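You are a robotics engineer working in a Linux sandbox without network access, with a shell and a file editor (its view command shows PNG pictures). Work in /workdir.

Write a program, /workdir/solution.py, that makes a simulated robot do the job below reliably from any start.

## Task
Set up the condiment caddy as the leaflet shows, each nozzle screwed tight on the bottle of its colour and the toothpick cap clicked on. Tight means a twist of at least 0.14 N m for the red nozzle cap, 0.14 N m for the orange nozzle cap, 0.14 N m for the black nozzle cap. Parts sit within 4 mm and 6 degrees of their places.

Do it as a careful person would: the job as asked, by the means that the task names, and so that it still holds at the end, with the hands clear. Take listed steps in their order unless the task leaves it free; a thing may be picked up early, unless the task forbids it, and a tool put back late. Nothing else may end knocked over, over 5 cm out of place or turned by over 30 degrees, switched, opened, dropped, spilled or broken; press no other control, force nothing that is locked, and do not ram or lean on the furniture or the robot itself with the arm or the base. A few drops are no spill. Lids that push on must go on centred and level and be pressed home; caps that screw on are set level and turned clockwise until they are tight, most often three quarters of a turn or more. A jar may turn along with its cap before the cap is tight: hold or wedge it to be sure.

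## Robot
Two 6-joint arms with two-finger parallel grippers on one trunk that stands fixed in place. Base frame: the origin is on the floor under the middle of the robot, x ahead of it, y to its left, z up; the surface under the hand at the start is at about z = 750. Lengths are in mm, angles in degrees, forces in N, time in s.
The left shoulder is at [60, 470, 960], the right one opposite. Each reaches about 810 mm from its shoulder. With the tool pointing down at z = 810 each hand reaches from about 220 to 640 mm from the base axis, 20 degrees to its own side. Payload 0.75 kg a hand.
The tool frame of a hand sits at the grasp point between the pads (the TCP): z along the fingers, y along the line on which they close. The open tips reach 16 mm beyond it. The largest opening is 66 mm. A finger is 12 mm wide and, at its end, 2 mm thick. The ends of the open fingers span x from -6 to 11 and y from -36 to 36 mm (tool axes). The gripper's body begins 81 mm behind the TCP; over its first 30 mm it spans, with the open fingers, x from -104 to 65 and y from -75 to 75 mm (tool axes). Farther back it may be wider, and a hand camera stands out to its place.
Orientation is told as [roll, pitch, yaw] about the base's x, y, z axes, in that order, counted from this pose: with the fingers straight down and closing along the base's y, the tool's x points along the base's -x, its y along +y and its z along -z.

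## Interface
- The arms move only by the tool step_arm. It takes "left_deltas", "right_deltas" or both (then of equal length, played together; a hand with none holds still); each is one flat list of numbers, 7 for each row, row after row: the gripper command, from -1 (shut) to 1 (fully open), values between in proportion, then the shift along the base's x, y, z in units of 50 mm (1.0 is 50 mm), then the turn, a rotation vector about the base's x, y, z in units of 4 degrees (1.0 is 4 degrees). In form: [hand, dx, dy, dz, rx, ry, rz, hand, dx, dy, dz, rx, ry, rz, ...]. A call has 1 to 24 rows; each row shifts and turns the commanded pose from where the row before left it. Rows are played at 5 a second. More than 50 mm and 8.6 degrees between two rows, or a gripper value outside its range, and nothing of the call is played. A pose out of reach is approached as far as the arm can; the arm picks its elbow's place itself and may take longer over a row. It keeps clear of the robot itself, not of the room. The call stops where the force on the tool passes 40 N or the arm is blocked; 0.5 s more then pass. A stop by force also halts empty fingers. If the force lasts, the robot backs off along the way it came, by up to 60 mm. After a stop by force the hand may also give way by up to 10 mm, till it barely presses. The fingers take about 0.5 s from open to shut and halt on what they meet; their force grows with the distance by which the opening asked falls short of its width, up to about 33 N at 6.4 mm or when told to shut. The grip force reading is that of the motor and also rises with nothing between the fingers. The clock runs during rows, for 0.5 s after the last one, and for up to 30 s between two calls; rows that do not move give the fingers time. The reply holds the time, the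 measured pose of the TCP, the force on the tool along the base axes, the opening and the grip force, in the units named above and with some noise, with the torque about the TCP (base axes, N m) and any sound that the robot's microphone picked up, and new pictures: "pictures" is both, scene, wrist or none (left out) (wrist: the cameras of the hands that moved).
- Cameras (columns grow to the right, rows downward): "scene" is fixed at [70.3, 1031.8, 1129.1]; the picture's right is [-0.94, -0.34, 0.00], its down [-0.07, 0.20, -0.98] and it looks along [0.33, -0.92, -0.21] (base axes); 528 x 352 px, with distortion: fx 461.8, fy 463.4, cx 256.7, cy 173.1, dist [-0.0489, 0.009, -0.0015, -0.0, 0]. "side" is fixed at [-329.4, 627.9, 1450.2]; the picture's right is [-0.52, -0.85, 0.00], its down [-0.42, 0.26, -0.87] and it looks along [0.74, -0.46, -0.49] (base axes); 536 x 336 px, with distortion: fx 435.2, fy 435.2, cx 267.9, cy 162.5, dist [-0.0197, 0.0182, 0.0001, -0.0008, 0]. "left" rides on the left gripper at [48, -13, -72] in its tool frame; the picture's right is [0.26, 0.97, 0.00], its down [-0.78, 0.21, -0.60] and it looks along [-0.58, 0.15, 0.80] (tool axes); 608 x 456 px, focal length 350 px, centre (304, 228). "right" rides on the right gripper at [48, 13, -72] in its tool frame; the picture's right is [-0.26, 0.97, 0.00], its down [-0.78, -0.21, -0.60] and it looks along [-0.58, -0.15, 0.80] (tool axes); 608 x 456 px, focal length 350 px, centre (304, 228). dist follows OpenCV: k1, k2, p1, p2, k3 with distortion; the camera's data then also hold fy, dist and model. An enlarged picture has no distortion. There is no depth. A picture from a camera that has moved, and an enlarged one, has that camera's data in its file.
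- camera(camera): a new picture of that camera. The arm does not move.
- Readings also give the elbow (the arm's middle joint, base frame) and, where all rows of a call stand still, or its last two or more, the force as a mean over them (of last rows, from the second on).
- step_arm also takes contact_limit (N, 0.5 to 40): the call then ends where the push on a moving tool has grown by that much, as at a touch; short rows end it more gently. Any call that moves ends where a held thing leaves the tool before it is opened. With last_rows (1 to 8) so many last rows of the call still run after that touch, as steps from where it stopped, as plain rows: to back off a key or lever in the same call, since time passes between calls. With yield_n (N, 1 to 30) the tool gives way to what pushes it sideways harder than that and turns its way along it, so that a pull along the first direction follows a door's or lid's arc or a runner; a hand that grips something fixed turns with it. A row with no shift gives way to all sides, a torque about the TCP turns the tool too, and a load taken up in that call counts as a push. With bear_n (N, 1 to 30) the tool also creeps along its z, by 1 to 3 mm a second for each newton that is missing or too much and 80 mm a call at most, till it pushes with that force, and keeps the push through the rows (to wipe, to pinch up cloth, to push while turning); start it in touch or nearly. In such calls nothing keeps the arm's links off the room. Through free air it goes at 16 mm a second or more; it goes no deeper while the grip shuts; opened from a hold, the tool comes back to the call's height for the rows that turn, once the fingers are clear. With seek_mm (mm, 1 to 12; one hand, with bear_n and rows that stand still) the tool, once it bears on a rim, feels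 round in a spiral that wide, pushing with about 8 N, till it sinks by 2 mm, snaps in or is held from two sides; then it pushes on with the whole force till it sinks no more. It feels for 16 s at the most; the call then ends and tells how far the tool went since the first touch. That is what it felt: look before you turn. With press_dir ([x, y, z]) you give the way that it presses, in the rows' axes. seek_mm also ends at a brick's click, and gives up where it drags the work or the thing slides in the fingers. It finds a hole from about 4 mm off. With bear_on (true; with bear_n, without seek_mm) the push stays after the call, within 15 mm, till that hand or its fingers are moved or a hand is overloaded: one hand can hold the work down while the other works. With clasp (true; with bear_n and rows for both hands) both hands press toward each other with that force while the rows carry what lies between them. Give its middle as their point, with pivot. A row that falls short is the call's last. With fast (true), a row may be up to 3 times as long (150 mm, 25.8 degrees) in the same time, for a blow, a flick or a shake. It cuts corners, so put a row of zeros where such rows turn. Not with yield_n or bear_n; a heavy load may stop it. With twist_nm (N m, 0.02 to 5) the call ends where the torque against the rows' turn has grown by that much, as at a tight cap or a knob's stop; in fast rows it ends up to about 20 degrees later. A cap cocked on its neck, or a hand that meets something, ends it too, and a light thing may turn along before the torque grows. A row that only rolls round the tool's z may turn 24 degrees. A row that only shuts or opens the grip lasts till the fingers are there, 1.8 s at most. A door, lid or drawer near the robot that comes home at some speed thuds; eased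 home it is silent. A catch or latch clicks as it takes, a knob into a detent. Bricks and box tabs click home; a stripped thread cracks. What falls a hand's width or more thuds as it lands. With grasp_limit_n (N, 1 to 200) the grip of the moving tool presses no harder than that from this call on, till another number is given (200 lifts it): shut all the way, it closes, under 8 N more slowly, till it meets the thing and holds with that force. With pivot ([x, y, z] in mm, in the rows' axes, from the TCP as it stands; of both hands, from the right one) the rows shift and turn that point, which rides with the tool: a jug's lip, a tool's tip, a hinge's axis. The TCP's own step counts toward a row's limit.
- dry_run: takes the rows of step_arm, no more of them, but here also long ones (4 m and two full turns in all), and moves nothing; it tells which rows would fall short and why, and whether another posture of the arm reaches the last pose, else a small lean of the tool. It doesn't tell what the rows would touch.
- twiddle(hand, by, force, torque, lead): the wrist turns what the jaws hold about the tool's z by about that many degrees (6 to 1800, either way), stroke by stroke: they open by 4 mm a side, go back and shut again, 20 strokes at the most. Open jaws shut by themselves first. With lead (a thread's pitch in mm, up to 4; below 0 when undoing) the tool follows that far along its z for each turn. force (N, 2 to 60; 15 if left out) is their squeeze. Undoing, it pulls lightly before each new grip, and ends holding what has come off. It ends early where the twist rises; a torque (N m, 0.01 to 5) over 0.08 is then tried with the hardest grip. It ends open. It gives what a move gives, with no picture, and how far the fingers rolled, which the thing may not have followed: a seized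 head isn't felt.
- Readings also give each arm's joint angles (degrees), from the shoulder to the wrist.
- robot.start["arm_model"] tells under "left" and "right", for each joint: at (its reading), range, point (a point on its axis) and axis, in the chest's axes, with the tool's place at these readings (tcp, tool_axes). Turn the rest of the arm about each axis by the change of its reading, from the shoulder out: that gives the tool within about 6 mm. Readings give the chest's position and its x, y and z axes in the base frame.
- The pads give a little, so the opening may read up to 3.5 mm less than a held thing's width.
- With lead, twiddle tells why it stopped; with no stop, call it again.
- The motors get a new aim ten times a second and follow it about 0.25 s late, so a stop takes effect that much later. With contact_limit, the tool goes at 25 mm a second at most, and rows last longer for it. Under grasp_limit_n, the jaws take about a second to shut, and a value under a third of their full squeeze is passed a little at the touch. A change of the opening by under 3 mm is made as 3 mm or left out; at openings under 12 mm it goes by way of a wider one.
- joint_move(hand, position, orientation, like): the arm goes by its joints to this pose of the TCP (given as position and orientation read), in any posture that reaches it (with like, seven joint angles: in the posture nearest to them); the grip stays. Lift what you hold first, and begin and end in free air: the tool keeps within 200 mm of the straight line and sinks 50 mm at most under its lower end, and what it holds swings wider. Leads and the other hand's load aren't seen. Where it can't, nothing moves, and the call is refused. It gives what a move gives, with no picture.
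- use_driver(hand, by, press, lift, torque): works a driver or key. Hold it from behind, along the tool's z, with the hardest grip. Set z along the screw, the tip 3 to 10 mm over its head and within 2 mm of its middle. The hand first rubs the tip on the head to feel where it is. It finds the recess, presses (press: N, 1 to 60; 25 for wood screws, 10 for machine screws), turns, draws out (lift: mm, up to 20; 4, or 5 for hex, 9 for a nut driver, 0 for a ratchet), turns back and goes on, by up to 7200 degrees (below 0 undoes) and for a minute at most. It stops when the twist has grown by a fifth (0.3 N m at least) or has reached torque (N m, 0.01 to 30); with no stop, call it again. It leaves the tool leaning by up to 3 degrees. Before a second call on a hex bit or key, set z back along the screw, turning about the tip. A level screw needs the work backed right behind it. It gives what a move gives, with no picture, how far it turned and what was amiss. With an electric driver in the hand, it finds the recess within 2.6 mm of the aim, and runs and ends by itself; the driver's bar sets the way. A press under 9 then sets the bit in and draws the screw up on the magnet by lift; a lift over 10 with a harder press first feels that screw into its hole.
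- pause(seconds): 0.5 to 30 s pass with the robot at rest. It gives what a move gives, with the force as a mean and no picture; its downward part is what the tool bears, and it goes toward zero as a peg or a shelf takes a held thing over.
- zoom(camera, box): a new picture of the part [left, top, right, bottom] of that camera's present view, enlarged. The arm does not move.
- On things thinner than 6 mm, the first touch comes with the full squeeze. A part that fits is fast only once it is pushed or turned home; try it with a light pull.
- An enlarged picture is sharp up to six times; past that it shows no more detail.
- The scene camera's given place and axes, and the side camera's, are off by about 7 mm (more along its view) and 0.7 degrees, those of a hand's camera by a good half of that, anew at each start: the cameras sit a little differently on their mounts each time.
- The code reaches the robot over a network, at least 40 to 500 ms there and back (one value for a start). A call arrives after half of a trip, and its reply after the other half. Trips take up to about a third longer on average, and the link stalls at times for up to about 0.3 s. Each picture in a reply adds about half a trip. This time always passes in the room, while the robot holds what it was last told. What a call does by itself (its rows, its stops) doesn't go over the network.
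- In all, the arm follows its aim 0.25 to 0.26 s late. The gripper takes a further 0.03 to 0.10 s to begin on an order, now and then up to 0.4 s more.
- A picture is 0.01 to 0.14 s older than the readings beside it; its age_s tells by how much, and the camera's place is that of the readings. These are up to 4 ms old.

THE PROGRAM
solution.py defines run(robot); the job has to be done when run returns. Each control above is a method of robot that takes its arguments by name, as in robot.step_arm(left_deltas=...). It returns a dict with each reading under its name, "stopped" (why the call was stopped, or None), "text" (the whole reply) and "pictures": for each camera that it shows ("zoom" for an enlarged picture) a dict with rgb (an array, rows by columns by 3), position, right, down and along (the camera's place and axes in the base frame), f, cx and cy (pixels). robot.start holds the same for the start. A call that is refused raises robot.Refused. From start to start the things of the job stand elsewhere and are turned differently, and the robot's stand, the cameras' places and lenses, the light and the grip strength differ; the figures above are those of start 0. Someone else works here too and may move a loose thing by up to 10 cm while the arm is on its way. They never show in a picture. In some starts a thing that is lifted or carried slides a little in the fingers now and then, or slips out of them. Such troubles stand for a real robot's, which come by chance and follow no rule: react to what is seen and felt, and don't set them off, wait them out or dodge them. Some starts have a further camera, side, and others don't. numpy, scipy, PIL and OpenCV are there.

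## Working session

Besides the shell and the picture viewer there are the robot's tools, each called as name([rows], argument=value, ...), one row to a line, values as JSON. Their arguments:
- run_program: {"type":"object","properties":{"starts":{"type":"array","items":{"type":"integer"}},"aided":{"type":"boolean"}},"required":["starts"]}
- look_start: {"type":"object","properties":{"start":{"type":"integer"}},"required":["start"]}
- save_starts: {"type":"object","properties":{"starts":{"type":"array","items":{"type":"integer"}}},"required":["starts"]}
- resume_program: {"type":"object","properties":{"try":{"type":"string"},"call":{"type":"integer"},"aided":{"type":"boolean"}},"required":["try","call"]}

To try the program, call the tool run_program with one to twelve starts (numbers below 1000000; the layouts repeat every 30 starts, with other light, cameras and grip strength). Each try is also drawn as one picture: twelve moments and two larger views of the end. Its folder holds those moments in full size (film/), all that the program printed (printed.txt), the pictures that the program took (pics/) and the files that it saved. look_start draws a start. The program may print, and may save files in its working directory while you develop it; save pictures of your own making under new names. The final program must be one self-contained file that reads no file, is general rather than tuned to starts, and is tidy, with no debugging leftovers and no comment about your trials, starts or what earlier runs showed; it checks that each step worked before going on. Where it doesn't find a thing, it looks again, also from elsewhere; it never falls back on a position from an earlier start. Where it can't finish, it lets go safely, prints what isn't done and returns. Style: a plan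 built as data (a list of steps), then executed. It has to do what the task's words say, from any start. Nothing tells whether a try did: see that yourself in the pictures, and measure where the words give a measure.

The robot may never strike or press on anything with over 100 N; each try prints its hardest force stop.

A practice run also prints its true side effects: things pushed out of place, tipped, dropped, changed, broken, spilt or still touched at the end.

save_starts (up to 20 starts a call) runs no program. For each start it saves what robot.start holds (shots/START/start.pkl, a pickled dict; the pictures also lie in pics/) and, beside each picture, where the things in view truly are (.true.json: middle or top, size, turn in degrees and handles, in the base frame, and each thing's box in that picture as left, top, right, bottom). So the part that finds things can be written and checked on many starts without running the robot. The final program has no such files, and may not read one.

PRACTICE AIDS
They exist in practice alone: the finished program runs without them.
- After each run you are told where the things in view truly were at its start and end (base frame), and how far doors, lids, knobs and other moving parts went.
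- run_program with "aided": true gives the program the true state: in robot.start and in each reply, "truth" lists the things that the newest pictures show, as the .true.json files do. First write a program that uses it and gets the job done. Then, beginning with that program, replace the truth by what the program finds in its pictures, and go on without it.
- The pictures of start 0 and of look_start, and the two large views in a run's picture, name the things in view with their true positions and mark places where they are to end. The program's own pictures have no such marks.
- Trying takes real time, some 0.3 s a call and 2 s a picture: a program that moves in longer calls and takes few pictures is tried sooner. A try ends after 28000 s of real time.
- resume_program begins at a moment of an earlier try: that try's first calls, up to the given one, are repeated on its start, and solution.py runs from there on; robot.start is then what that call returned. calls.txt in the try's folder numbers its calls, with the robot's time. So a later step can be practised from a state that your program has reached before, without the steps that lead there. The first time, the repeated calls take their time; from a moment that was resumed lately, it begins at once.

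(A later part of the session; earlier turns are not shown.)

```bash
cd /workdir; cat src/30_arm.py src/40_edges.py
```

```text
# ---------------------------------------------------------------- the arms

UPPER_ARM, FOREARM, HAND = np.array([59.55, 0.0, 300.0]), 300.0, 199.8
LONGEST = 594.0  # from shoulder to wrist
NEAREST = 130.0  # x of the tool, clear of the robot's own body
TOOL_DOWN = np.diag([-1.0, 1.0, -1.0])
WRIST_TO_TOOL = np.array([[0, 0, 1.0], [0, 1, 0], [-1, 0, 0]])
JOINT_LOW = np.array([-110, -70, 25, -150, 16, -168]) * DEG
JOINT_HIGH = np.array([110, 68.5, 150, 150, 120, 168]) * DEG
JOINT_RESERVE = np.array([5, 1.2, 3, 10, 2.5, 4]) * DEG
JOINT_ENDS = np.array([[-174, -103, 14, -174, -104, -174.5], [174, 70.5, 177, 174, 125.5, 174.5]]) * DEG
STIFFNESS = np.array([300, 300, 300, 70, 70, 70]) * 1e3  # N mm per radian
FRICTION = np.array([0.1, 0.85, 0.38, 0.15, 0.2, 0.2]) * DEG
WEIGHTS = np.array([15.9, 1.5, 3.2, 270, 260])  # N at elbow, wrist and tool; N mm along its x and y
WIDEST = 66.0
PAD, TIP = 2.75, 16.0  # x of the pads' middle and z of their tips, in the tool's axes

FINGER_SECTIONS = np.array([  # z, x from, x to, y from, y to: in the tool's axes, when shut
    [16, -2, 7.5, 0, 2], [-33, -23, 18.5, 3.9, 27], [-48, -29, 28, 5, 28], [-70, -22, 20, 5.5, 28]])
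FINGERS = [Shape([np.vstack([box(s[1:3], side * s[3:5], s[:1]) for s in FINGER_SECTIONS])], step=99)
           for side in (1, -1)]
PALM = Shape([box((-24, 22), (-79, 79), (-105, -61)), box((-116, 64), (-31, 31), (-144, -92)),
              box((-40, 40), (-40, 40), (-240, -100))], step=999)


def finger_points():
    points = []
    for z in (16, 11, 5, -2, -10, -19, -28, -38, -48, -59):
        x0, x1, y0, y1 = (np.interp(-z, -FINGER_SECTIONS[:, 0], s) for s in FINGER_SECTIONS.T[1:])
        xs = np.linspace(min(x0, -3.3), max(x1, 8.8), 3 if z > -15 else 5)
        points.append(box(xs, (y0, y1), [z]))
    return np.vstack(points)


FINGER_POINTS = finger_points()
HAND_BALLS = np.vstack([np.c_[centres, np.full(len(centres), radius)] for centres, radius in [
    (box((-11, 9), np.linspace(-66, 66, 8), (-74, -92)), 13),
    (box((48,), (-13, 13), (-80,)), 15), (box((28, 48), (-10, 10), (-100,)), 16),
    (box((-102, -86, -70), (-17, 0, 17), (-106, -130)), 14), (box((-48,), (-12, 12), (-135,)), 18),
    (box((0,), (0,), (-130, -165, -200)), 44)]])
FINGERS_END = 2 * len(FINGER_POINTS)
LINK_SHARES = np.array([[1 - t, t] for t in np.arange(1, 7) / 6] + [[0, t] for t in (0.8, 0.6, 0.4)])


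def hand_balls(T, opening):
    finger = FINGER_POINTS + [0, opening / 2, 0]
    return (apply(T, np.vstack([finger, finger * [1, -1, 1], HAND_BALLS[:, :3]])),
            np.r_[np.zeros(FINGERS_END), HAND_BALLS[:, 3]])


def chain(q):
    """Elbow, wrist and tool pose, from the shoulder, for six joint angles."""
    upper = rz(q[0]) @ ry(q[1])
    fore = upper @ ry(q[2] - np.pi / 2)
    hand = fore @ rx(q[3]) @ ry(q[4]) @ rx(q[5])
    elbow = upper @ UPPER_ARM
    wrist = elbow + FOREARM * fore[:, 0]
    return elbow, wrist, pose(hand @ WRIST_TO_TOOL, wrist + HAND * hand[:, 0])


def unchain(T):
    """The joint angles that put the tool at a pose from the shoulder, or as near as they can."""
    wrist = T[:3, 3] - HAND * T[:3, 2]
    a, b, span = norm(UPPER_ARM), FOREARM, norm(wrist)
    rise = np.arcsin(wrist[2] / span)
    upper = rise + np.arccos(np.clip((a * a + span * span - b * b) / (2 * a * span), -1, 1))
    fore = rise - np.arccos(np.clip((b * b + span * span - a * a) / (2 * b * span), -1, 1))
    shoulder = np.arctan2(UPPER_ARM[2], UPPER_ARM[0]) - upper
    M = (rz(heading(wrist)) @ ry(-fore)).T @ T[:3, :3] @ WRIST_TO_TOOL.T
    return np.array([heading(wrist), shoulder, np.pi / 2 - fore - shoulder,
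                     np.arctan2(M[1, 0], -M[2, 0]), np.arccos(np.clip(M[0, 0], -1, 1)),
                     np.arctan2(M[0, 1], M[0, 2])])


def camera_pose(picture):
    axes = np.array([picture["right"], picture["down"], picture["along"]]).T
    return pose(Rotation.from_matrix(axes).as_matrix(), picture["position"])


class Arm:
    """One arm: its readings, and how its true pose differs from them.

    Joint angles are always as read; tool and camera poses are the true ones.
    """

    def __init__(self, name, start):
        self.name = name
        self.shoulder = np.add(start["chest position"], start["arm_model"][name]["point"][1])
        self.side = np.sign(self.shoulder[1])
        self.read(start)
        self.picture = start["pictures"][name]
        self.given_mount = inverse(self.reading) @ camera_pose(self.picture)
        self.set_errors(np.zeros(18))
        self.restart()
        self.gain = np.ones(3, np.float32)
        self.grip, self.straining = WIDEST, False
        self.load = self.hold = self.grasp = None

    def read(self, reply):
        roll, pitch, yaw = np.array(reply[self.name + "_orientation"]) * DEG
        self.reading = pose(rz(yaw) @ ry(pitch) @ rx(roll) @ TOOL_DOWN,
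                            reply[self.name + "_position"])
        self.q = unchain(shifted(self.reading, -self.shoulder))
        self.opening = reply[self.name + "_opening"]

    def restart(self):
        """Takes the arm to be at rest where it was told to be, as it is after a stop."""
        self.aim = self.q
        self.bias, self.sense, self.push = np.zeros((3, 6))
        self.command = self.command_for(self.q)

    def sag(self, q):
        """How far the arm's own weight turns its soft joints."""
        heights = np.array([[elbow[2], wrist[2], T[2, 3], T[2, 0], T[2, 1] * self.side]
                            for elbow, wrist, T in map(chain, q + 1e-4 * np.eye(7, 6))])
        return (heights[6] - heights[:6]) @ WEIGHTS / 1e-4 / STIFFNESS

    def command_for(self, q):
        """Takes a new aim; returns a command that makes up for the joints' sag and friction."""
        self.sense = np.clip(self.sense + (q - self.aim) / (0.1 * DEG), -1, 1)
        self.aim = q
        q = np.clip(q - self.sag(q) + self.bias + self.push + self.sense * FRICTION, *JOINT_ENDS)
        return shifted(chain(q)[2], self.shoulder)

    def bear(self, point, newtons):
        """Sets the soft joints' commands so that a point on the tool presses straight down."""
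        heights = [apply(self.tool(self.aim + step), point)[2] for step in 1e-4 * np.eye(7, 6)]
        self.push = newtons * (heights[6] - heights[:6]) / 1e-4 / STIFFNESS

    def set_errors(self, errors):
        """Offsets of the joints, of the camera's mount and of the arm's foot."""
        self.errors = errors
        self.mount = self.given_mount @ pose(rot(errors[9:12]), errors[6:9])
        self.foot = pose(rot(errors[15:18]), self.shoulder + errors[12:15])
        self.from_foot = inverse(self.foot)

    def tool(self, q=None):
        return self.foot @ chain((self.q if q is None else q) + self.errors[:6])[2]

    def joints(self, T, utmost=False):
        """Joint angles for a tool pose, or None if it is out of comfortable or utmost reach."""
        local, utmost = self.from_foot @ T, utmost or self.straining
        if norm(local[:3, 3] - HAND * local[:3, 2]) > LONGEST + 6 * utmost:
            return None
        q = unchain(local) - self.errors[:6]
        room = np.minimum(q - JOINT_LOW, JOINT_HIGH - q - np.maximum(self.errors[:6], 0))
        return q if (room + JOINT_RESERVE * utmost > 0).all() else None

    def shoulder_pace(self, q):
        """How far the shoulder may rise in a row: near full stretch, its lag reads as a large force."""
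        slack = max(LONGEST + 8 - norm(chain(q)[1]), 6)
        return 0.066 * DEG * slack * (1 if self.load else 2.5)

    def joints_at(self, picture):
        tool = camera_pose(picture) @ inverse(self.given_mount)
        return unchain(shifted(tool, -self.shoulder))

    def frame(self, points):
        """The part of the hand's picture that shows some points."""
        view = View(self.picture, self.tool() @ self.mount)
        pixels = view.project(points)[0]
        low, high = pixels.min(axis=0), pixels.max(axis=0)
        half = view.size / 2 * np.clip(((high - low + 40) / view.size).max(), 0.33, 1)
        middle = np.clip((low + high) / 2, half, view.size - half)
        return [int(x) for x in np.r_[middle - half, middle + half]]

    def balls(self, q, opening):
        """Centres and radii of balls that cover the arm, the fingers' first."""
        elbow, wrist, T = chain(q + self.errors[:6])
        centres, radii = hand_balls(T, opening)
        links = LINK_SHARES @ np.array([wrist, elbow])
        return apply(self.foot, np.vstack([centres, links])), np.r_[radii, np.full(len(links), 45)]

    def holds(self, width):
        """Whether the fingers stand as they do on a thing of this width."""
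        return max(width - 5.5, 0.25) < self.opening < width + 4

    def fingers(self, T, opening):
        return [(shape, T @ pose(p=(0, side * opening / 2, 0)))
                for shape, side in zip(FINGERS, (1, -1))]


# ---------------------------------------------------------------- fitting shapes to pictures

def unhidden(points, eye, placed, shrink=1.5):
    """Which points an eye sees past some shapes."""
    seen = np.ones(len(points), bool)
    for shape, T in placed:
        back = inverse(T)
        seen &= ~shape.hides(apply(back, points), apply(back, eye), shrink)
    return seen


class View:
    """A picture with its camera's pose and the things that stand in front of the camera."""

    def __init__(self, picture, camera, screens=(), gain=1.0):
        self.rgb = picture["rgb"]
        self.gain = gain
        self.image = cv2.GaussianBlur(self.rgb.astype(np.float32), (0, 0), 0.7)
        self.focal = picture["f"]
        self.centre = np.array([picture["cx"], picture["cy"]]) - 0.5
        self.size = np.array(self.rgb.shape[1::-1])
        self.camera = camera
        self.screens = list(screens)
        self.arm = self.q = None

    def taken_at(self, q):
        """The same picture, as if its arm had had these joint angles."""
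        view, tool = copy.copy(self), self.arm.tool(q)
        view.camera, view.screens = tool @ self.arm.mount, self.arm.fingers(tool, self.arm.opening)
        return view

    def project(self, points):
        """Pixels and depths of points in the base frame."""
        local = (points - self.camera[:3, 3]) @ self.camera[:3, :3]
        depth = local[..., 2]
        return self.centre + self.focal * local[..., :2] / np.maximum(depth, 1)[..., None], depth

    def inside(self, pixels, margin=3):
        return ((pixels > margin) & (pixels < self.size - 1 - margin)).all(axis=-1)

    def clear(self, points, others=()):
        """Which points neither the hand nor the other things hide."""
        return unhidden(points, self.camera[:3, 3], [*self.screens, *others], -0.8)

    def blanked(self, mask, placed):
        for shape, T in placed:
            for solid in shape.solids:
                pixels, depth = self.project(apply(T, solid))
                if depth.max() > 20:
                    outline = cv2.convexHull(np.clip(pixels, -9000, 9000).astype(np.int32))
                    cv2.fillConvexPoly(mask, outline, 0)
                    cv2.polylines(mask, [outline], True, 0, 6)
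        return mask

    def window(self):
        """Ones where the picture shows more than the hand's own fingers."""
        return self.blanked(np.pad(np.ones(self.size[::-1] - 4, np.uint8), 2), self.screens)

    def without(self, placed):
        """The same view with known things left out of its window."""
        view = copy.copy(self)
        view.window = self.blanked(self.window.copy(), placed)
        return view

    def lines(self):
        """From 0 to 1: how clearly a thin bright line runs by each pixel."""
        light = np.log(self.image[..., 2] + 20)
        ridge = cv2.dilate(cv2.morphologyEx(light, cv2.MORPH_TOPHAT, np.ones((7, 7))), np.ones((3, 3)))
        return ridge ** 2 / (ridge ** 2 + 0.06)

    def greens(self):
        """The same view showing only what is green, without its grooves and glints."""
        red, green, blue = cv2.split(self.image * np.float32(self.gain))
        share = np.clip((green - red - np.maximum(blue - green, 0)) / (green + 20) / 0.12 - 0.35, 0, 1)
        view = copy.copy(self)
        view.image = cv2.merge([cv2.GaussianBlur(
            60 + 40 * cv2.morphologyEx(share, cv2.MORPH_CLOSE, np.ones((9, 9))), (0, 0), 0.7)] * 3)
        return view

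    def colours(self, points, image=None):
        """The colours at a grid of points, and which of these are in view."""
        pixels, depth = self.project(points)
        seen = (lookup(self.window, pixels) > 0) & (depth > 20)
        return lookup(self.image, pixels) * self.gain if image is None else lookup(image, pixels), seen


def lookup(image, pixels):
    pixels = pixels.astype(np.float32)
    return cv2.remap(image, pixels[..., 0], pixels[..., 1], cv2.INTER_LINEAR,
                     borderMode=cv2.BORDER_REPLICATE)


@dataclass
class Contour:
    """The lines of a shape that a view should show, as points."""
    points: np.ndarray
    pixels: np.ndarray
    across: np.ndarray
    slope: np.ndarray
    weight: np.ndarray
    outer: np.ndarray


def contour(view, shape, T, others=(), most=350):
    eye = apply(inverse(T), view.camera[:3, 3])
    rays = unit(eye - shape.points)
    left, right = (shape.left * rays).sum(1), (shape.right * rays).sum(1)
    outer = left * right < 0
    index = np.flatnonzero(outer | (shape.sharp & (left > 0.08) & (right > 0.08)))
    pixels, depth = view.project(apply(T, shape.points[index]))
    index = index[view.inside(pixels) & (depth > 20)]
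    index = index[~shape.hides(shape.points[index], eye, 0.15)]
    index = index[view.clear(apply(T, shape.points[index]), others)]
    thinning = max(1.0, len(index) / most)
    index = index[np.arange(0, len(index) - 0.5, thinning).astype(int)]
    points = apply(T, shape.points[index])
    pixels, depth = view.project(points)
    step = view.project(points + 0.01 * shape.tangents[index] @ T[:3, :3].T)[0] - pixels
    across = unit(step[:, ::-1] * [-1, 1])
    sideways = -(across * (pixels - view.centre)).sum(1)
    gradient = np.c_[across * view.focal, sideways] / depth[:, None] @ view.camera[:3, :3].T
    slope = np.c_[gradient, np.cross(points - apply(T, shape.middle), gradient)]
    weight = np.minimum(1, 100 * norm(step) * thinning / 5)
    return Contour(shape.points[index], pixels, across, slope, weight, outer[index])


def edges_across(view, lines, reach, count=6):
    """Offsets and strengths of the clearest edges that run beside each point of a contour."""
    offsets = np.arange(-reach - 1.5, reach + 1.6, 0.5)
    along = lines.across[:, None, ::-1] * [-1, 1]
    grid = lines.pixels[:, None] + offsets[None, :, None] * lines.across[:, None]
    before, middle, after = (lookup(view.image, grid + s * along) for s in (-1.3, 0, 1.3))
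    values = (before + middle + after) / 3
    change = values[:, 2:] - values[:, :-2]
    size = np.sqrt((change ** 2).sum(2) + 3 * change.var(axis=2) * 3)
    lengthwise = norm(after - before)[:, 1:-1] / 2.6
    light = values[:, 1:-1].mean(2) + 40
    a, b, c = size[:, :-2], size[:, 1:-1], size[:, 2:]
    contrast = np.maximum(b - 1.5 * lengthwise[:, 1:-1], 0) / light[:, 1:-1]
    strength = contrast ** 2 / (contrast ** 2 + 0.07 ** 2) * (1 + np.minimum(contrast, 0.3)) / 1.3
    strength *= (b > a) & (b >= c) & view.inside(grid[:, 2:-2], 1)
    place = offsets[2:-2] + 0.25 * (a - c) / np.minimum(a - 2 * b + c, -1e-6)
    best = np.argsort(-strength, axis=1)[:, :count]
    return np.take_along_axis(place, best, 1), np.take_along_axis(strength, best, 1)


@dataclass
class Fit:
    """support: the share of the expected lines that was found; amount: how much was expected."""
    pose: np.ndarray
    support: float = 0.0
    amount: float = 0.0
    information: np.ndarray = field(default_factory=lambda: np.zeros((6, 6)))


def freedom(xy, z=0.0, lean=0.0, yaw=0.0):
    """How far a pose may be off: shifts and turns along the base's axes."""
    return np.diag([xy, xy, z, lean, lean, yaw])


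def search(slope, weight, places, strengths, rounds=6, count=500):
    """The change of pose, in units of its spread, that puts most lines on edges."""
    size = slope.shape[1]
    crowd = np.vstack([np.zeros(size), RANDOM.normal(size=(count, size))])
    reach = norm(slope)
    for level in range(rounds):
        scale = 0.35 * 0.6 ** level
        width = np.maximum(scale * reach, 0.8)[:, None]
        ticks = np.linspace(-1, 1, 161) * (3 * reach[:, None] + 3)
        table = (strengths[:, None] * np.exp(
            -0.5 * ((ticks[..., None] - places[:, None]) / width[..., None]) ** 2)).max(axis=2)
        column = np.clip(np.rint(80 + 80 * (crowd @ slope.T) / ticks[:, -1]), 0, 160).astype(int)
        score = table[np.arange(len(slope)), column] @ weight / weight.sum()
        order = np.argsort(0.004 * (crowd ** 2).sum(1) - score)
        best = crowd[order[:40]]
        parents = best[RANDOM.integers(40, size=count)]
        spread = scale * RANDOM.uniform(0.2, 1.2, (count, 1))
        crowd = np.vstack([best, parents + spread * RANDOM.normal(size=(count, size))])
    return crowd[0]


def fit(views, shape, T, spread, others=(), passes=(1.0, 0.25, 0.0, 0.0), blur=0.25, worth=np.inf):
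    """Moves a shape, within the given spread, until its lines lie on the pictures' edges.

    worth: as how many independent measurements a picture counts at the most
    """
    views = [*views, *(view.greens for view in views if shape is BUNDLE)]
    spread = spread[:, norm(spread.T) > 0]
    total, result = np.zeros(spread.shape[1]), Fit(T)
    for share in passes:
        found = [(view, contour(view, shape, T, others)) for view in views]
        found = [(view, lines) for view, lines in found if len(lines.weight) > 5]
        if not found:
            return Fit(T)
        slope = np.vstack([lines.slope for _, lines in found])
        weight = np.concatenate([lines.weight * np.where(lines.outer, 1, 0.6) for _, lines in found])
        moved = slope @ spread
        reach = np.clip(np.ceil(2.5 * share * np.percentile(norm(moved), 80)), 4, 60)
        places, strengths = (np.vstack(part) for part in
                             zip(*[edges_across(view, lines, reach) for view, lines in found]))
        change = np.zeros_like(total)
        if share:
            change = share * search(moved * share, weight, places, strengths)
        noise = np.hypot(0.45, blur * norm(slope[:, :3]))
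        for width in (2.5, 1.8, 1.3, 1.0, 1.0):
            miss = (places - (moved @ change)[:, None]) / noise[:, None]
            match = strengths * np.exp(-0.5 * (miss / (1.3 * width)) ** 2)
            k = match.argmax(axis=1)[:, None]
            match, miss = (np.take_along_axis(x, k, 1)[:, 0] for x in (match, miss))
            trust = weight * match / noise ** 2 * min(1, worth * len(found) / weight.sum())
            change += np.linalg.solve(moved.T @ (moved * trust[:, None]) + np.eye(len(total)),
                                      moved.T @ (trust * miss * noise) - total - change)
        total += change
        step = spread @ change
        T = shifted(turned(T, rot(step[3:]), apply(T, shape.middle)), step[:3])
        result = Fit(T, weight @ match / weight.sum(), weight.sum(),
                     slope.T @ (slope * trust[:, None]))
    return result
```

```bash
cd /workdir; cat src/45_find.py src/50_motion.py
```

```text
# ---------------------------------------------------------------- finding things

TABLE_COLOUR = np.array([125, 95, 66])
COLOURS = {  # in shade, in bright light, and how closely the hue keeps to that
    "wood": ((88, 59, 33), (200, 160, 155), 0.08), "beech": ((160, 117, 62), (220, 184, 134), 0.06),
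    "pale": ((135, 130, 100), (255, 255, 245), 0.07), "grey": ((34, 31, 27), (218, 222, 223), 0.06),
    "relish": ((70, 84, 28), (125, 140, 90), 0.09), "teal": ((37, 67, 52), (116, 196, 160), 0.13),
    "green": ((17, 40, 19), (97, 167, 108), 0.16), "sky": ((53, 62, 66), (173, 217, 242), 0.09),
    "blue": ((24, 31, 53), (89, 139, 236), 0.18), "brown": ((32, 20, 14), (130, 62, 24), 0.065),
    "red": ((54, 8, 1), (243, 91, 75), 0.17), "orange": ((73, 28, 1), (255, 160, 66), 0.18),
    "black": ((17, 9, 4), (50, 46, 44), 0.1), "paper": ((110, 98, 76), (200, 204, 215), 0.05)}
CELL = 4.0
TABLE_SIZE = np.array([700, 1004])


def likeness(rgb, colour):
    """From 0 to 1: how well balanced pixels match a colour, in whatever light."""
    dark, bright, hue = COLOURS[colour]
    axes = np.float32([[1 / hue, 0, 1.6], [-1 / hue, -1 / hue, 1.6], [0, 1 / hue, 1.6]])
    dark, bright, shade = (np.log(np.float32(x) + 8) @ axes for x in (dark, bright, rgb))
    shade, track = shade - dark, bright - dark
    shade -= np.clip(shade @ track / (track @ track), 0, 1)[..., None] * track
    return np.exp(-np.einsum("...i,...i", shade, shade) / 4)


def vote(views, points, colour, others=None):
    """The share of the views that show a colour at each of a grid of points, and their number."""
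    total, count = np.zeros(points.shape[:2]), np.zeros(points.shape[:2])
    for view in views:
        rgb, seen = view.colours(points, view.lines if colour == "line" else None)
        if others is not None:
            seen &= view.clear(points[0], others)
        total[seen] += rgb[seen] if colour == "line" else likeness(rgb[seen], colour)
        count += seen
    return total / (count + 0.6), count


def table_grid(low, high, z=0.0):
    xs, ys = (np.arange(a, b, CELL) for a, b in zip(low, high))
    return np.stack([*np.meshgrid(xs, ys), np.full((len(ys), len(xs)), TABLE + z)], -1)


def outskirts(thing, T):
    """Points on the table around a thing."""
    points = apply(T, thing.shape.corners)
    points = points[points[:, 2] < points[:, 2].min() + 45]
    ways = ring(0, 1)[::6] @ rz(heading(T[:3, 0])).T
    return (points[(points @ ways.T).argmax(axis=0)] + 16 * ways) * (1 - UP)


def proposals(views, thing, rests, area, allowed, count=12):
    """The poses on the table at which the views best show a thing's colours."""
    grid, found = table_grid(*area), []

    @functools.cache
    def layer(colour, z):
        return np.float32(vote(views, grid + z * UP, colour)[0])

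    def share(colour, points):
        return sum(cv2.warpAffine(
            layer(colour, 6 * round(z / 6)), np.array([[1, 0, -x / CELL], [0, 1, -y / CELL]]),
            grid.shape[1::-1], flags=cv2.INTER_NEAREST) for x, y, z in points) / len(points)

    for rest in rests:
        period = thing.period if rest[2, 2] > 0.99 else 2 * np.pi
        step = np.clip(12 / thing.shape.radius, 4 * DEG, 15 * DEG)
        yaws = np.arange(-35 * DEG, 35 * DEG, step) if thing.shape is LEAFLET else np.arange(0, period or step, step)
        for yaw in yaws:
            T = pose(rz(yaw)) @ rest
            around = outskirts(thing, T)
            score = allowed * np.sqrt(share("wood", around))
            for colour, points in thing.paint.items():
                points = apply(T, points)
                contrast = share(colour, points) - 0.6 * share(colour, around + np.median(points[:, 2]) * UP)
                score *= np.maximum(contrast, 0.01) ** (1 / len(thing.paint))
            for _ in range(3):
                _, peak, _, (column, row) = cv2.minMaxLoc(score)
                found.append((peak, shifted(T, grid[row, column])))
                cv2.circle(score, (column, row), 6, 0, -1)
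    chosen = []
    for peak, T in sorted(found, key=lambda item: -item[0]):
        ends = apply(T, [thing.shape.low, thing.shape.high] if thing.period else
                     [thing.shape.low * UP, thing.shape.high * UP])
        if len(chosen) < count and peak > 0.4 * (chosen[0][0] if chosen else 0.1) and all(
                norm(ends - old).max() > 0.35 * thing.shape.radius for _, _, old in chosen):
            chosen.append((peak, T, ends))
    return [T for _, T, _ in chosen]


def colour_volume(rig, views, thing, grid):
    """How well the views agree on a thing's main colour, in cells over a part of the table."""
    colour, others = next(iter(thing.paint)), [other for other in rig.things.values()
                                               if other is not thing and other.pose is not None]
    views = [view.without([(other.shape, other.pose) for other in others if colour in other.paint])
             for view in views]
    known = Obstacles([*rig.room.items(), *((other.shape, other.pose) for other in others if other.grips)])
    layers = []
    for z in np.arange(0, 170, CELL):
        share, count = vote(views, grid + z * UP, colour)
        free = known.gaps((grid + z * UP).reshape(-1, 3), floor=False).reshape(share.shape) > -2
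        layers.append(free * share * count / (count + 1))
    return np.pad(layers, 1)


def tumbles(rig, views, thing, area, count=10):
    """The poses, at any height and angle, in which a thing best fills a patch of its colour."""
    grid, shape = table_grid(*area), thing.shape
    volume = colour_volume(rig, views, thing, grid)
    cloud = RANDOM.uniform(shape.low - 14, shape.high + 14, (3000, 3))
    outside = np.min([(cloud @ planes[:, :3].T + planes[:, 3]).max(axis=1) for planes in shape.planes], axis=0)
    within, around = cloud[outside < 0][:60], cloud[abs(outside - 10) < 4][:90]

    def score(middles, turns):
        def filling(probes):
            cells = (middles[:, None] + (probes - shape.middle) @ turns.transpose(0, 2, 1) - grid[0, 0]) / CELL
            cells = np.clip(cells[..., ::-1] + 1.5, 0, np.array(volume.shape) - 1).astype(int)
            return volume[cells[..., 0], cells[..., 1], cells[..., 2]].mean(axis=1)

        return filling(within) - 0.8 * filling(around)

    odds = np.maximum(gaussian_filter(volume, 1) - gaussian_filter(volume, shape.radius / 6), 1e-3).ravel() ** 4
    cells = np.unravel_index(RANDOM.choice(len(odds), 6000, p=odds / odds.sum()), volume.shape)
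    middles, turns = grid[0, 0] + CELL * (np.transpose(cells[::-1]) - 1), Rotation.random(6000).as_matrix()
    best = np.argsort(-score(middles, turns))[:80]
    for step in 0.8 ** np.arange(14):
        change = step * RANDOM.normal(size=(2400, 6)) * (np.arange(2400) % 30 > 0)[:, None]
        middles = middles[best].repeat(30, axis=0) + change[:, :3] * shape.radius / 6
        turns = Rotation.from_rotvec(0.4 * change[:, 3:]).as_matrix() @ turns[best].repeat(30, axis=0)
        best = score(middles, turns).reshape(80, 30).argmax(axis=1) + 30 * np.arange(80)
    chosen = []
    for k in best[np.argsort(-score(middles[best], turns[best]))]:
        T = pose(turns[k], middles[k] - turns[k] @ shape.middle)
        if len(chosen) < count and all(distance(thing, T, P) > 0.3 * shape.radius for P in chosen):
            chosen.append(T)
    return chosen


def painted(views, thing, T, others):
    """How well the views show a thing's colours at a pose, and what share of it they can see."""
    votes = [vote(views, apply(T, points)[None], colour, others) for colour, points in thing.paint.items()]
    return (np.mean([(share * (count + 0.6)).sum() / (count.sum() + 0.5) for share, count in votes]),
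            np.mean([count.mean() for _, count in votes]))


def clearest(views, thing, T, others, count):
    """The views that show most of a thing, from different sides."""
    points, chosen = apply(T, thing.shape.skin), []
    merit = {}
    for view in views:
        pixels, depth = view.project(points)
        seen = view.inside(pixels) & (depth > 20)
        if seen.any():
            merit[view] = view.clear(points[seen], others).sum() / np.sqrt(depth[seen].mean())
    while merit and len(chosen) < count:
        chosen.append(max(merit, key=merit.get))
        del merit[chosen[-1]]
        for view in merit:
            apart = angle(*(v.camera[:3, 3] - points.mean(axis=0) for v in (view, chosen[-1])))
            merit[view] *= min(1, 0.6 + apart)
    return chosen


def best_supported(rig, views, thing, poses, reach=5.0, enough=0.5, resting=True):
    """The pose, near one of these, that the views bear out best, with its merit from 0 to 1."""
    others, best = rig.placed([thing]), (0.0, None)
    turn = np.clip(2 * reach / thing.shape.radius, 3 * DEG, 18 * DEG)
    for T in poses:
        spread = freedom(reach, 0, 0, turn * bool(thing.period or abs(T[2, 2]) < 0.99))
        found = fit(clearest(views, thing, T, others, 4), thing.shape, T,
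                    spread if resting else freedom(reach, reach, turn, turn), others, blur=0.6)
        merit = found.support * np.sqrt(painted(views, thing, found.pose, others)[0]) * (1 if resting else 0.87)
        best = better(best, (merit, found.pose))
        if merit > enough:
            break
    return best


def better(*candidates):
    return max(candidates, key=lambda candidate: candidate[0])


def detect(rig, views, thing, rests, area=None):
    """Searches the table, or a part of it, for a thing."""
    area = rig.table if area is None else area
    grid = table_grid(*area)
    cells = grid.reshape(-1, 3)
    known = Obstacles([(shape, T) for shape, T in [*rig.room.items(), *rig.placed([thing])]
                       if shape is not RACK or thing.topple is not None])
    allowed = (rig.inside_table(cells) > 0) & (known.gaps(cells + 14 * UP, floor=False) > 8)
    unexplained = [view.without(rig.placed([thing])) for view in views]
    poses = proposals(unexplained, thing, rests, area, np.float32(allowed).reshape(grid.shape[:2]))
    return best_supported(rig, views, thing, poses, max(5, thing.shape.radius / 18))


def table_corners(views):
    """The near right and the far left corner of the table."""
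    grid = table_grid((120, -720), (700, 620))

    def edges(axis):
        total, count, step = 0, 0, 2.5 * np.eye(3)[axis]
        for view in views:
            (a, seen), (b, _) = view.colours(grid + step), view.colours(grid - step)
            change = norm(cv2.blur(np.log((a + 8) / (b + 8)), (15, 1) if axis else (1, 15)))
            total, count = total + seen * change ** 2 / (change ** 2 + 0.04), count + seen
        return cv2.blur(total / (count + 0.5), (1, 3) if axis else (3, 1))

    width = round(TABLE_SIZE[1] / CELL)
    sides = edges(1)[:, 25:].mean(axis=1)
    rows = np.arange(width) + (sides[:-width] + sides[width:]).argmax()
    wood = vote(views, grid[rows], "wood")[0].mean(axis=0)
    front = edges(0)[rows].mean(axis=0) + np.convolve(wood, np.repeat([1, 0, -1], [12, 1, 12]) / 20, "same")
    corner = grid[rows[0], 12 + front[12:70].argmax(), :2]
    return corner, corner + TABLE_SIZE
# ---------------------------------------------------------------- moving without collisions

class Obstacles:
    """Rounded boxes and balls to keep clear of, and the table."""

    def __init__(self, placed, balls=None, leeway=0.0):
        blocks = np.vstack([shape.blocks for shape, _ in placed])
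        frames = np.array([T for shape, T in placed for _ in shape.blocks])
        self.axes = frames[:, :3, :3]
        self.middles = frames[:, :3, 3] + np.einsum("bij,bj->bi", self.axes, blocks[:, :3])
        self.sizes = norm(blocks[:, 3:6])
        self.corners = blocks[:, 6:]
        self.halves = blocks[:, 3:6] - self.corners * [1, 1, 0]
        self.balls, self.leeway = balls, leeway

    def gaps(self, centres, radii=0.0, floor=True):
        """The free space around each ball."""
        gaps = centres[:, 2] - TABLE if floor else np.full(len(centres), 99.0)
        low, high = centres.min(axis=0), centres.max(axis=0)
        near = norm(self.middles - np.clip(self.middles, low, high)) < self.sizes + 80
        if near.any():
            local = (centres - self.middles[near, None]) @ self.axes[near]
            out = abs(local) - self.halves[near, None]
            x, y, z = out[..., 0], out[..., 1], out[..., 2]
            flat = (np.hypot(np.maximum(x, 0), np.maximum(y, 0)) + np.minimum(np.maximum(x, y), 0)
                    - self.corners[near])
            solid = np.hypot(np.maximum(flat, 0), np.maximum(z, 0)) + np.minimum(np.maximum(flat, z), 0)
            gaps = np.minimum(gaps, solid.min(axis=0))
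        if self.balls is not None:
            others, sizes = self.balls
            near = norm(others - np.clip(others, low, high)) < sizes + 80
            if near.any():
                apart = norm(centres - others[near, None]) - sizes[near, None]
                gaps = np.minimum(gaps, apart.min(axis=0))
        return gaps - radii + self.leeway


def between(arm, a, b, hold=None):
    """Joint angles along a move; a held thing tips no more than it has to."""
    if hold is None:
        span = norm(arm.tool(b)[:3, 3] - arm.tool(a)[:3, 3])
        return list(np.linspace(a, b, 2 + int(max(span / 18, abs(b - a).max() / (3.5 * DEG))))[1:])
    path, loose = [a], between(arm, a, b)
    first, last = ((arm.tool(q) @ hold)[:3, 2] for q in (a, b))
    for k, q in enumerate(loose, 1):
        T = arm.tool(q)
        wanted = unit(first + (last - first) * k / len(loose))
        q = arm.joints(turned(T, swing((T @ hold)[:3, 2], wanted), T[:3, 3] - HAND * T[:3, 2]), True)
        if q is None or abs(q - path[-1]).max() > 14 * DEG:
            return None
        path.append(q)
    return path[1:]


def straight(arm, A, B, step=8.0):
    """Joint angles along a straight move of the tool, or None."""
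    turn = norm(rotvec(B[:3, :3] @ A[:3, :3].T))
    count = 1 + int(max(norm(B[:3, 3] - A[:3, 3]) / step, turn / (4 * DEG)))
    path = [arm.joints(blend(A, B, t), True) for t in np.linspace(0, 1, count + 1)]
    if any(q is None for q in path) or abs(np.diff(path, axis=0)).max() > 20 * DEG:
        return None
    return path[1:]


class Rig:
    """The robot and what is known of the things around it."""

    def __init__(self, robot):
        self.robot = robot
        self.arms = [Arm(name, robot.start) for name in ("left", "right")]
        self.things = catalogue()
        self.room = {DECK: np.eye(4), WALL: pose(p=(0, -600, 0))}
        self.unknown = NOT_YET_SEEN
        self.table = None
        self.leeway = 0.0
        self.bumps = self.snaps = 0
        self.reply = robot.start

    def other(self, arm):
        return self.arms[1 - self.arms.index(arm)]

    def placed(self, but=()):
        adrift = [rider for thing in self.things.values() if thing.pose is None
                  for rider in self.riders(thing)]
        return [(thing.shape, thing.pose) for thing in self.things.values()
                if thing not in adrift and thing not in but]

    def holder(self, thing):
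        return next((arm for arm in self.arms if arm.load is thing), None)

    def riders(self, thing):
        """A thing and all that is seated on it."""
        return [thing] + [rider for other in self.things.values()
                          if other.base is thing and other.seated for rider in self.riders(other)]

    def move(self, thing, T):
        """Notes a new pose of a thing, and so of all that is seated on it."""
        thing.pose = T
        if thing.seated:
            thing.on_base = inverse(thing.base.pose) @ T
        for rider in self.riders(thing)[1:]:
            rider.pose = rider.base.pose @ rider.on_base

    def forget(self, thing):
        if thing.pose is not None:
            thing.last_seen, thing.pose, thing.seated = thing.pose, None, False

    def inside_table(self, points):
        """How far points lie inside the table's edges."""
        return np.minimum(points[:, :2] - self.table[0], self.table[1] - points[:, :2]).min(axis=1)

    def obstacles(self, arm=None, but=()):
        """Everything but some things and their riders; for an arm, the other arm too."""
        balls = None
        if arm is not None:
            other = self.other(arm)
            centres, radii = other.balls(other.q, other.opening)
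            keep = (radii > 0) | (np.arange(len(radii)) % 7 == 0)
            balls = centres[keep], radii[keep] + 30
            but = (*but, arm.load)
        but = [rider for thing in but if thing for rider in self.riders(thing)]
        return Obstacles([*self.room.items(), *self.unknown, *self.placed(but)], balls, self.leeway)

    def call(self, control, **arguments):
        try:
            self.reply = getattr(self.robot, control)(**arguments)
        except self.robot.Refused as refusal:
            raise Trouble(f"a call was refused: {refusal}") from refusal
        self.snaps += bool(re.search("heard.*(snap|click)", self.reply["text"]))
        for arm in self.arms:
            arm.read(self.reply)
            if arm.load is not None:
                self.move(arm.load, arm.tool() @ arm.hold)
        return self.reply

    def send(self, arm, commands, **options):
        """Plays one row for each commanded pose; returns why it was stopped, if it was."""
        for k in range(0, len(commands), 24):
            batch, rows = commands[k:k + 24], []
            for A, B in zip([arm.command, *batch], batch):
                rows += [2 * arm.grip / WIDEST - 1, *(B[:3, 3] - A[:3, 3]) / 50,
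                         *rotvec(B[:3, :3] @ A[:3, :3].T) / (4 * DEG)]
            reply = self.call("step_arm", **{arm.name + "_deltas": list(map(float, rows))}, **options)
            arm.command = batch[-1]
            stopped = reply["stopped"] or ("out of reach" in reply["text"] and "out of reach")
            if stopped:
                arm.restart()
                self.bumps += bool(re.search("force|blocked", stopped))
            if arm.load is not None and not arm.holds(arm.grasp.width):
                raise Lost(arm.load)
            if stopped:
                return stopped
        return None

    def play(self, arm, path, speed=200.0, rest=0, **options):
        """Moves through joint angles at an even pace, then rests for some rows."""
        rises = abs(np.diff([q[1] for q in (arm.aim, *path)]))
        poses = [arm.command, *map(arm.command_for, path)]
        lengths = [max(norm(B[:3, 3] - A[:3, 3]) / (speed / 5),
                       norm(rotvec(B[:3, :3] @ A[:3, :3].T)) / (8 * DEG * min(1, speed / 100)),
                       rise / arm.shoulder_pace(q) * (1 + self.bumps / 2), 1e-6)
                   for A, B, q, rise in zip(poses, poses[1:], path, rises)]
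        marks = np.r_[0, np.cumsum(lengths)]
        ticks = np.linspace(0, marks[-1], 2 + int(marks[-1]))[1:]
        places = np.interp(ticks, marks, np.arange(len(poses)))
        commands = [blend(poses[k], poses[k + 1], t - k)
                    for t in places for k in [min(int(t), len(poses) - 2)]]
        return self.send(arm, commands + commands[-1:] * rest, **options)

    def open(self, arm, width, **options):
        arm.grip = float(np.clip(width, 0, WIDEST))
        self.send(arm, [arm.command], **options)

    def gap(self, arm, q, obstacles, opening=None, load=None, hold=None):
        """The least free space around an arm and what it holds."""
        centres, radii = arm.balls(q, arm.opening if opening is None else opening)
        if load is not None:
            skin = apply(arm.tool(q) @ hold, load.shape.skin)
            centres, radii = np.vstack([centres, skin]), np.r_[radii, np.zeros(len(skin))]
        return obstacles.gaps(centres, radii).min()

    def route(self, arm, goal):
        """A clear way to joint angles, over the table: direct, or by postures tried at random."""
        obstacles, start = self.obstacles(arm), arm.aim
        hold = arm.hold if arm.load is not None else None

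        def gap(q):
            return self.gap(arm, q, obstacles, max(arm.opening, arm.grip), arm.load, hold)

        def inside(q):
            """How far the hand is from the robot's body, or its load from the table's edge."""
            if hold is None:
                return arm.tool(q)[0, 3] - NEAREST
            return self.inside_table(apply(arm.tool(q) @ hold, [arm.load.shape.middle]))[0] - 45

        ends = [(arm.tool(q)[:3, 3], gap(q)) for q in (start, goal)]
        outermost = min(0, inside(start), inside(goal)) - 10

        def leg(a, b, margin):
            path = between(arm, a, b, hold)
            for k in RANDOM.permutation(len(path or [])):
                here = arm.tool(path[k])[:3, 3]
                needed = min([margin] + [room - 2 + 0.15 * norm(here - end) for end, room in ends])
                if inside(path[k]) < outermost * (22 / margin) ** 2 or gap(path[k]) < needed:
                    return None
            return path

        def wander(q, reach, stray):
            T = arm.tool(q)
            inward = unit((arm.shoulder - T[:3, 3]) * (1 - UP))
            shift = RANDOM.uniform(0.2, 1) * UP + RANDOM.uniform() ** 2 * inward + RANDOM.normal(0, stray, 3)
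            turn = RANDOM.normal(0, stray, 3) * (UP + 0.4 * (1 - UP) * (hold is None))
            return arm.joints(shifted(turned(T, rot(turn), T[:3, 3]), reach * shift))

        def shortened(path, margin):
            for _ in range(25):
                i, j = sorted(RANDOM.integers(len(path), size=2))
                if j - i > len(between(arm, path[i], path[j])) + 1:
                    path = path[:i + 1] + (leg(path[i], path[j], margin) or path[i + 1:j + 1]) + path[j + 1:]
            return path

        direct = leg(start, goal, 22)
        if direct:
            return direct
        trees = [[start]], [[goal]]
        for attempt in range(900):
            margin, mine, theirs = max(22 - attempt / 25, 7), trees[attempt % 2], trees[1 - attempt % 2]
            way = mine[RANDOM.integers(len(mine)) if attempt % 4 > 1 and attempt > 30 else 0]
            via = wander(way[-1], RANDOM.uniform(30, min(60 + 5 * attempt, 280)), min(0.15 + attempt / 150, 0.6))
            step = via is not None and leg(way[-1], via, margin)
            if step:
                mine.append(way + step)
                for other in sorted(theirs, key=lambda other: norm(other[-1] - via))[:3]:
                    across = leg(via, other[-1], margin)
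                    if across:
                        path = shortened(mine[-1] + across[:-1] + other[::-1], margin)
                        return path[::-1][1:] if attempt % 2 else path[1:]
        return None

    def travel(self, arm, goal, rest=4):
        path = None if goal is None else self.route(arm, goal)
        if path is None:
            raise Trouble(f"the {arm.name} arm finds no clear way")
        stopped = self.play(arm, path, 160 if arm.load else 230, rest)
        if stopped:
            raise Trouble(f"the {arm.name} arm was stopped: {stopped}")

    def glide(self, arm, T, speed=80.0, rest=0, **options):
        """A straight move from where the tool was last sent."""
        path = straight(arm, arm.tool(arm.aim), T)
        if path is None:
            raise Trouble(f"the {arm.name} arm cannot reach")
        return self.play(arm, path, speed, rest, **options)

    def learn(self, arm, gain=1.0):
        """Corrects later commands by how far the joints have come to rest from their aim."""
        arm.bias = arm.bias + gain * np.clip(arm.aim - arm.q, -4 * DEG, 4 * DEG)

    def settle(self, arm, T, back, tolerance, point=(0, 0, 0), tries=3, room=np.inf):
        """Brings a point that rides on the tool to its place; returns how far it is off.

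        After a miss it backs off and comes in again, so that friction acts the same way;
        but not once it has run past its place by more than there is room.
        """
        stopped = self.glide(arm, T, 35, 1)
        q, far = arm.aim, arm.joints(shifted(T, back), True)
        for attempt in range(tries + 1):
            if stopped:
                raise Trouble(f"the {arm.name} arm was stopped: {stopped}")
            miss = apply(arm.tool(), point) - apply(T, point)
            short = miss @ unit(back)
            if attempt and norm(miss) > 10:
                arm.restart()
                raise Trouble(f"something holds the {arm.name} hand back")
            if (attempt == tries or far is None or -short > room
                    or norm(miss - 0.55 * short * unit(back)) < tolerance):
                return miss
            self.learn(arm, 0.9 - 0.2 * attempt)
            side = np.where(far - q > -0.05 * DEG, 1, -1)
            self.play(arm, [q + side * np.maximum(abs(far - q), 0.4 * DEG)], 120)
            stopped = self.play(arm, [q], 35, 1)

    @contextlib.contextmanager
    def lenient(self, leeway):
        """Lets plans come nearer to things and to the arms' limits."""
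        before, self.leeway = self.leeway, max(leeway, self.leeway)
        for arm in self.arms:
            arm.straining = True
        try:
            yield
        finally:
            self.leeway = before
            for arm in self.arms:
                arm.straining = before > 0

    def snap(self, arm, points=None):
        """A new view through a hand's camera, enlarged to show these points if any are given."""
        if points is None:
            picture = self.robot.camera(camera=arm.name)["pictures"][arm.name]
        else:
            picture = self.robot.zoom(camera=arm.name, box=arm.frame(points))["pictures"]["zoom"]
        q, other = arm.joints_at(picture), self.other(arm)
        tool = arm.tool(q)
        view = View(picture, tool @ arm.mount, arm.fingers(tool, arm.opening), arm.gain)
        view.arm, view.q = arm, q
        if view.project(other.tool()[:3, 3])[1] > 60 and norm(other.tool()[:3, 3] - tool[:3, 3]) < 450:
            view.screens += [*other.fingers(other.tool(), other.opening), (PALM, other.tool())]
        return view
```

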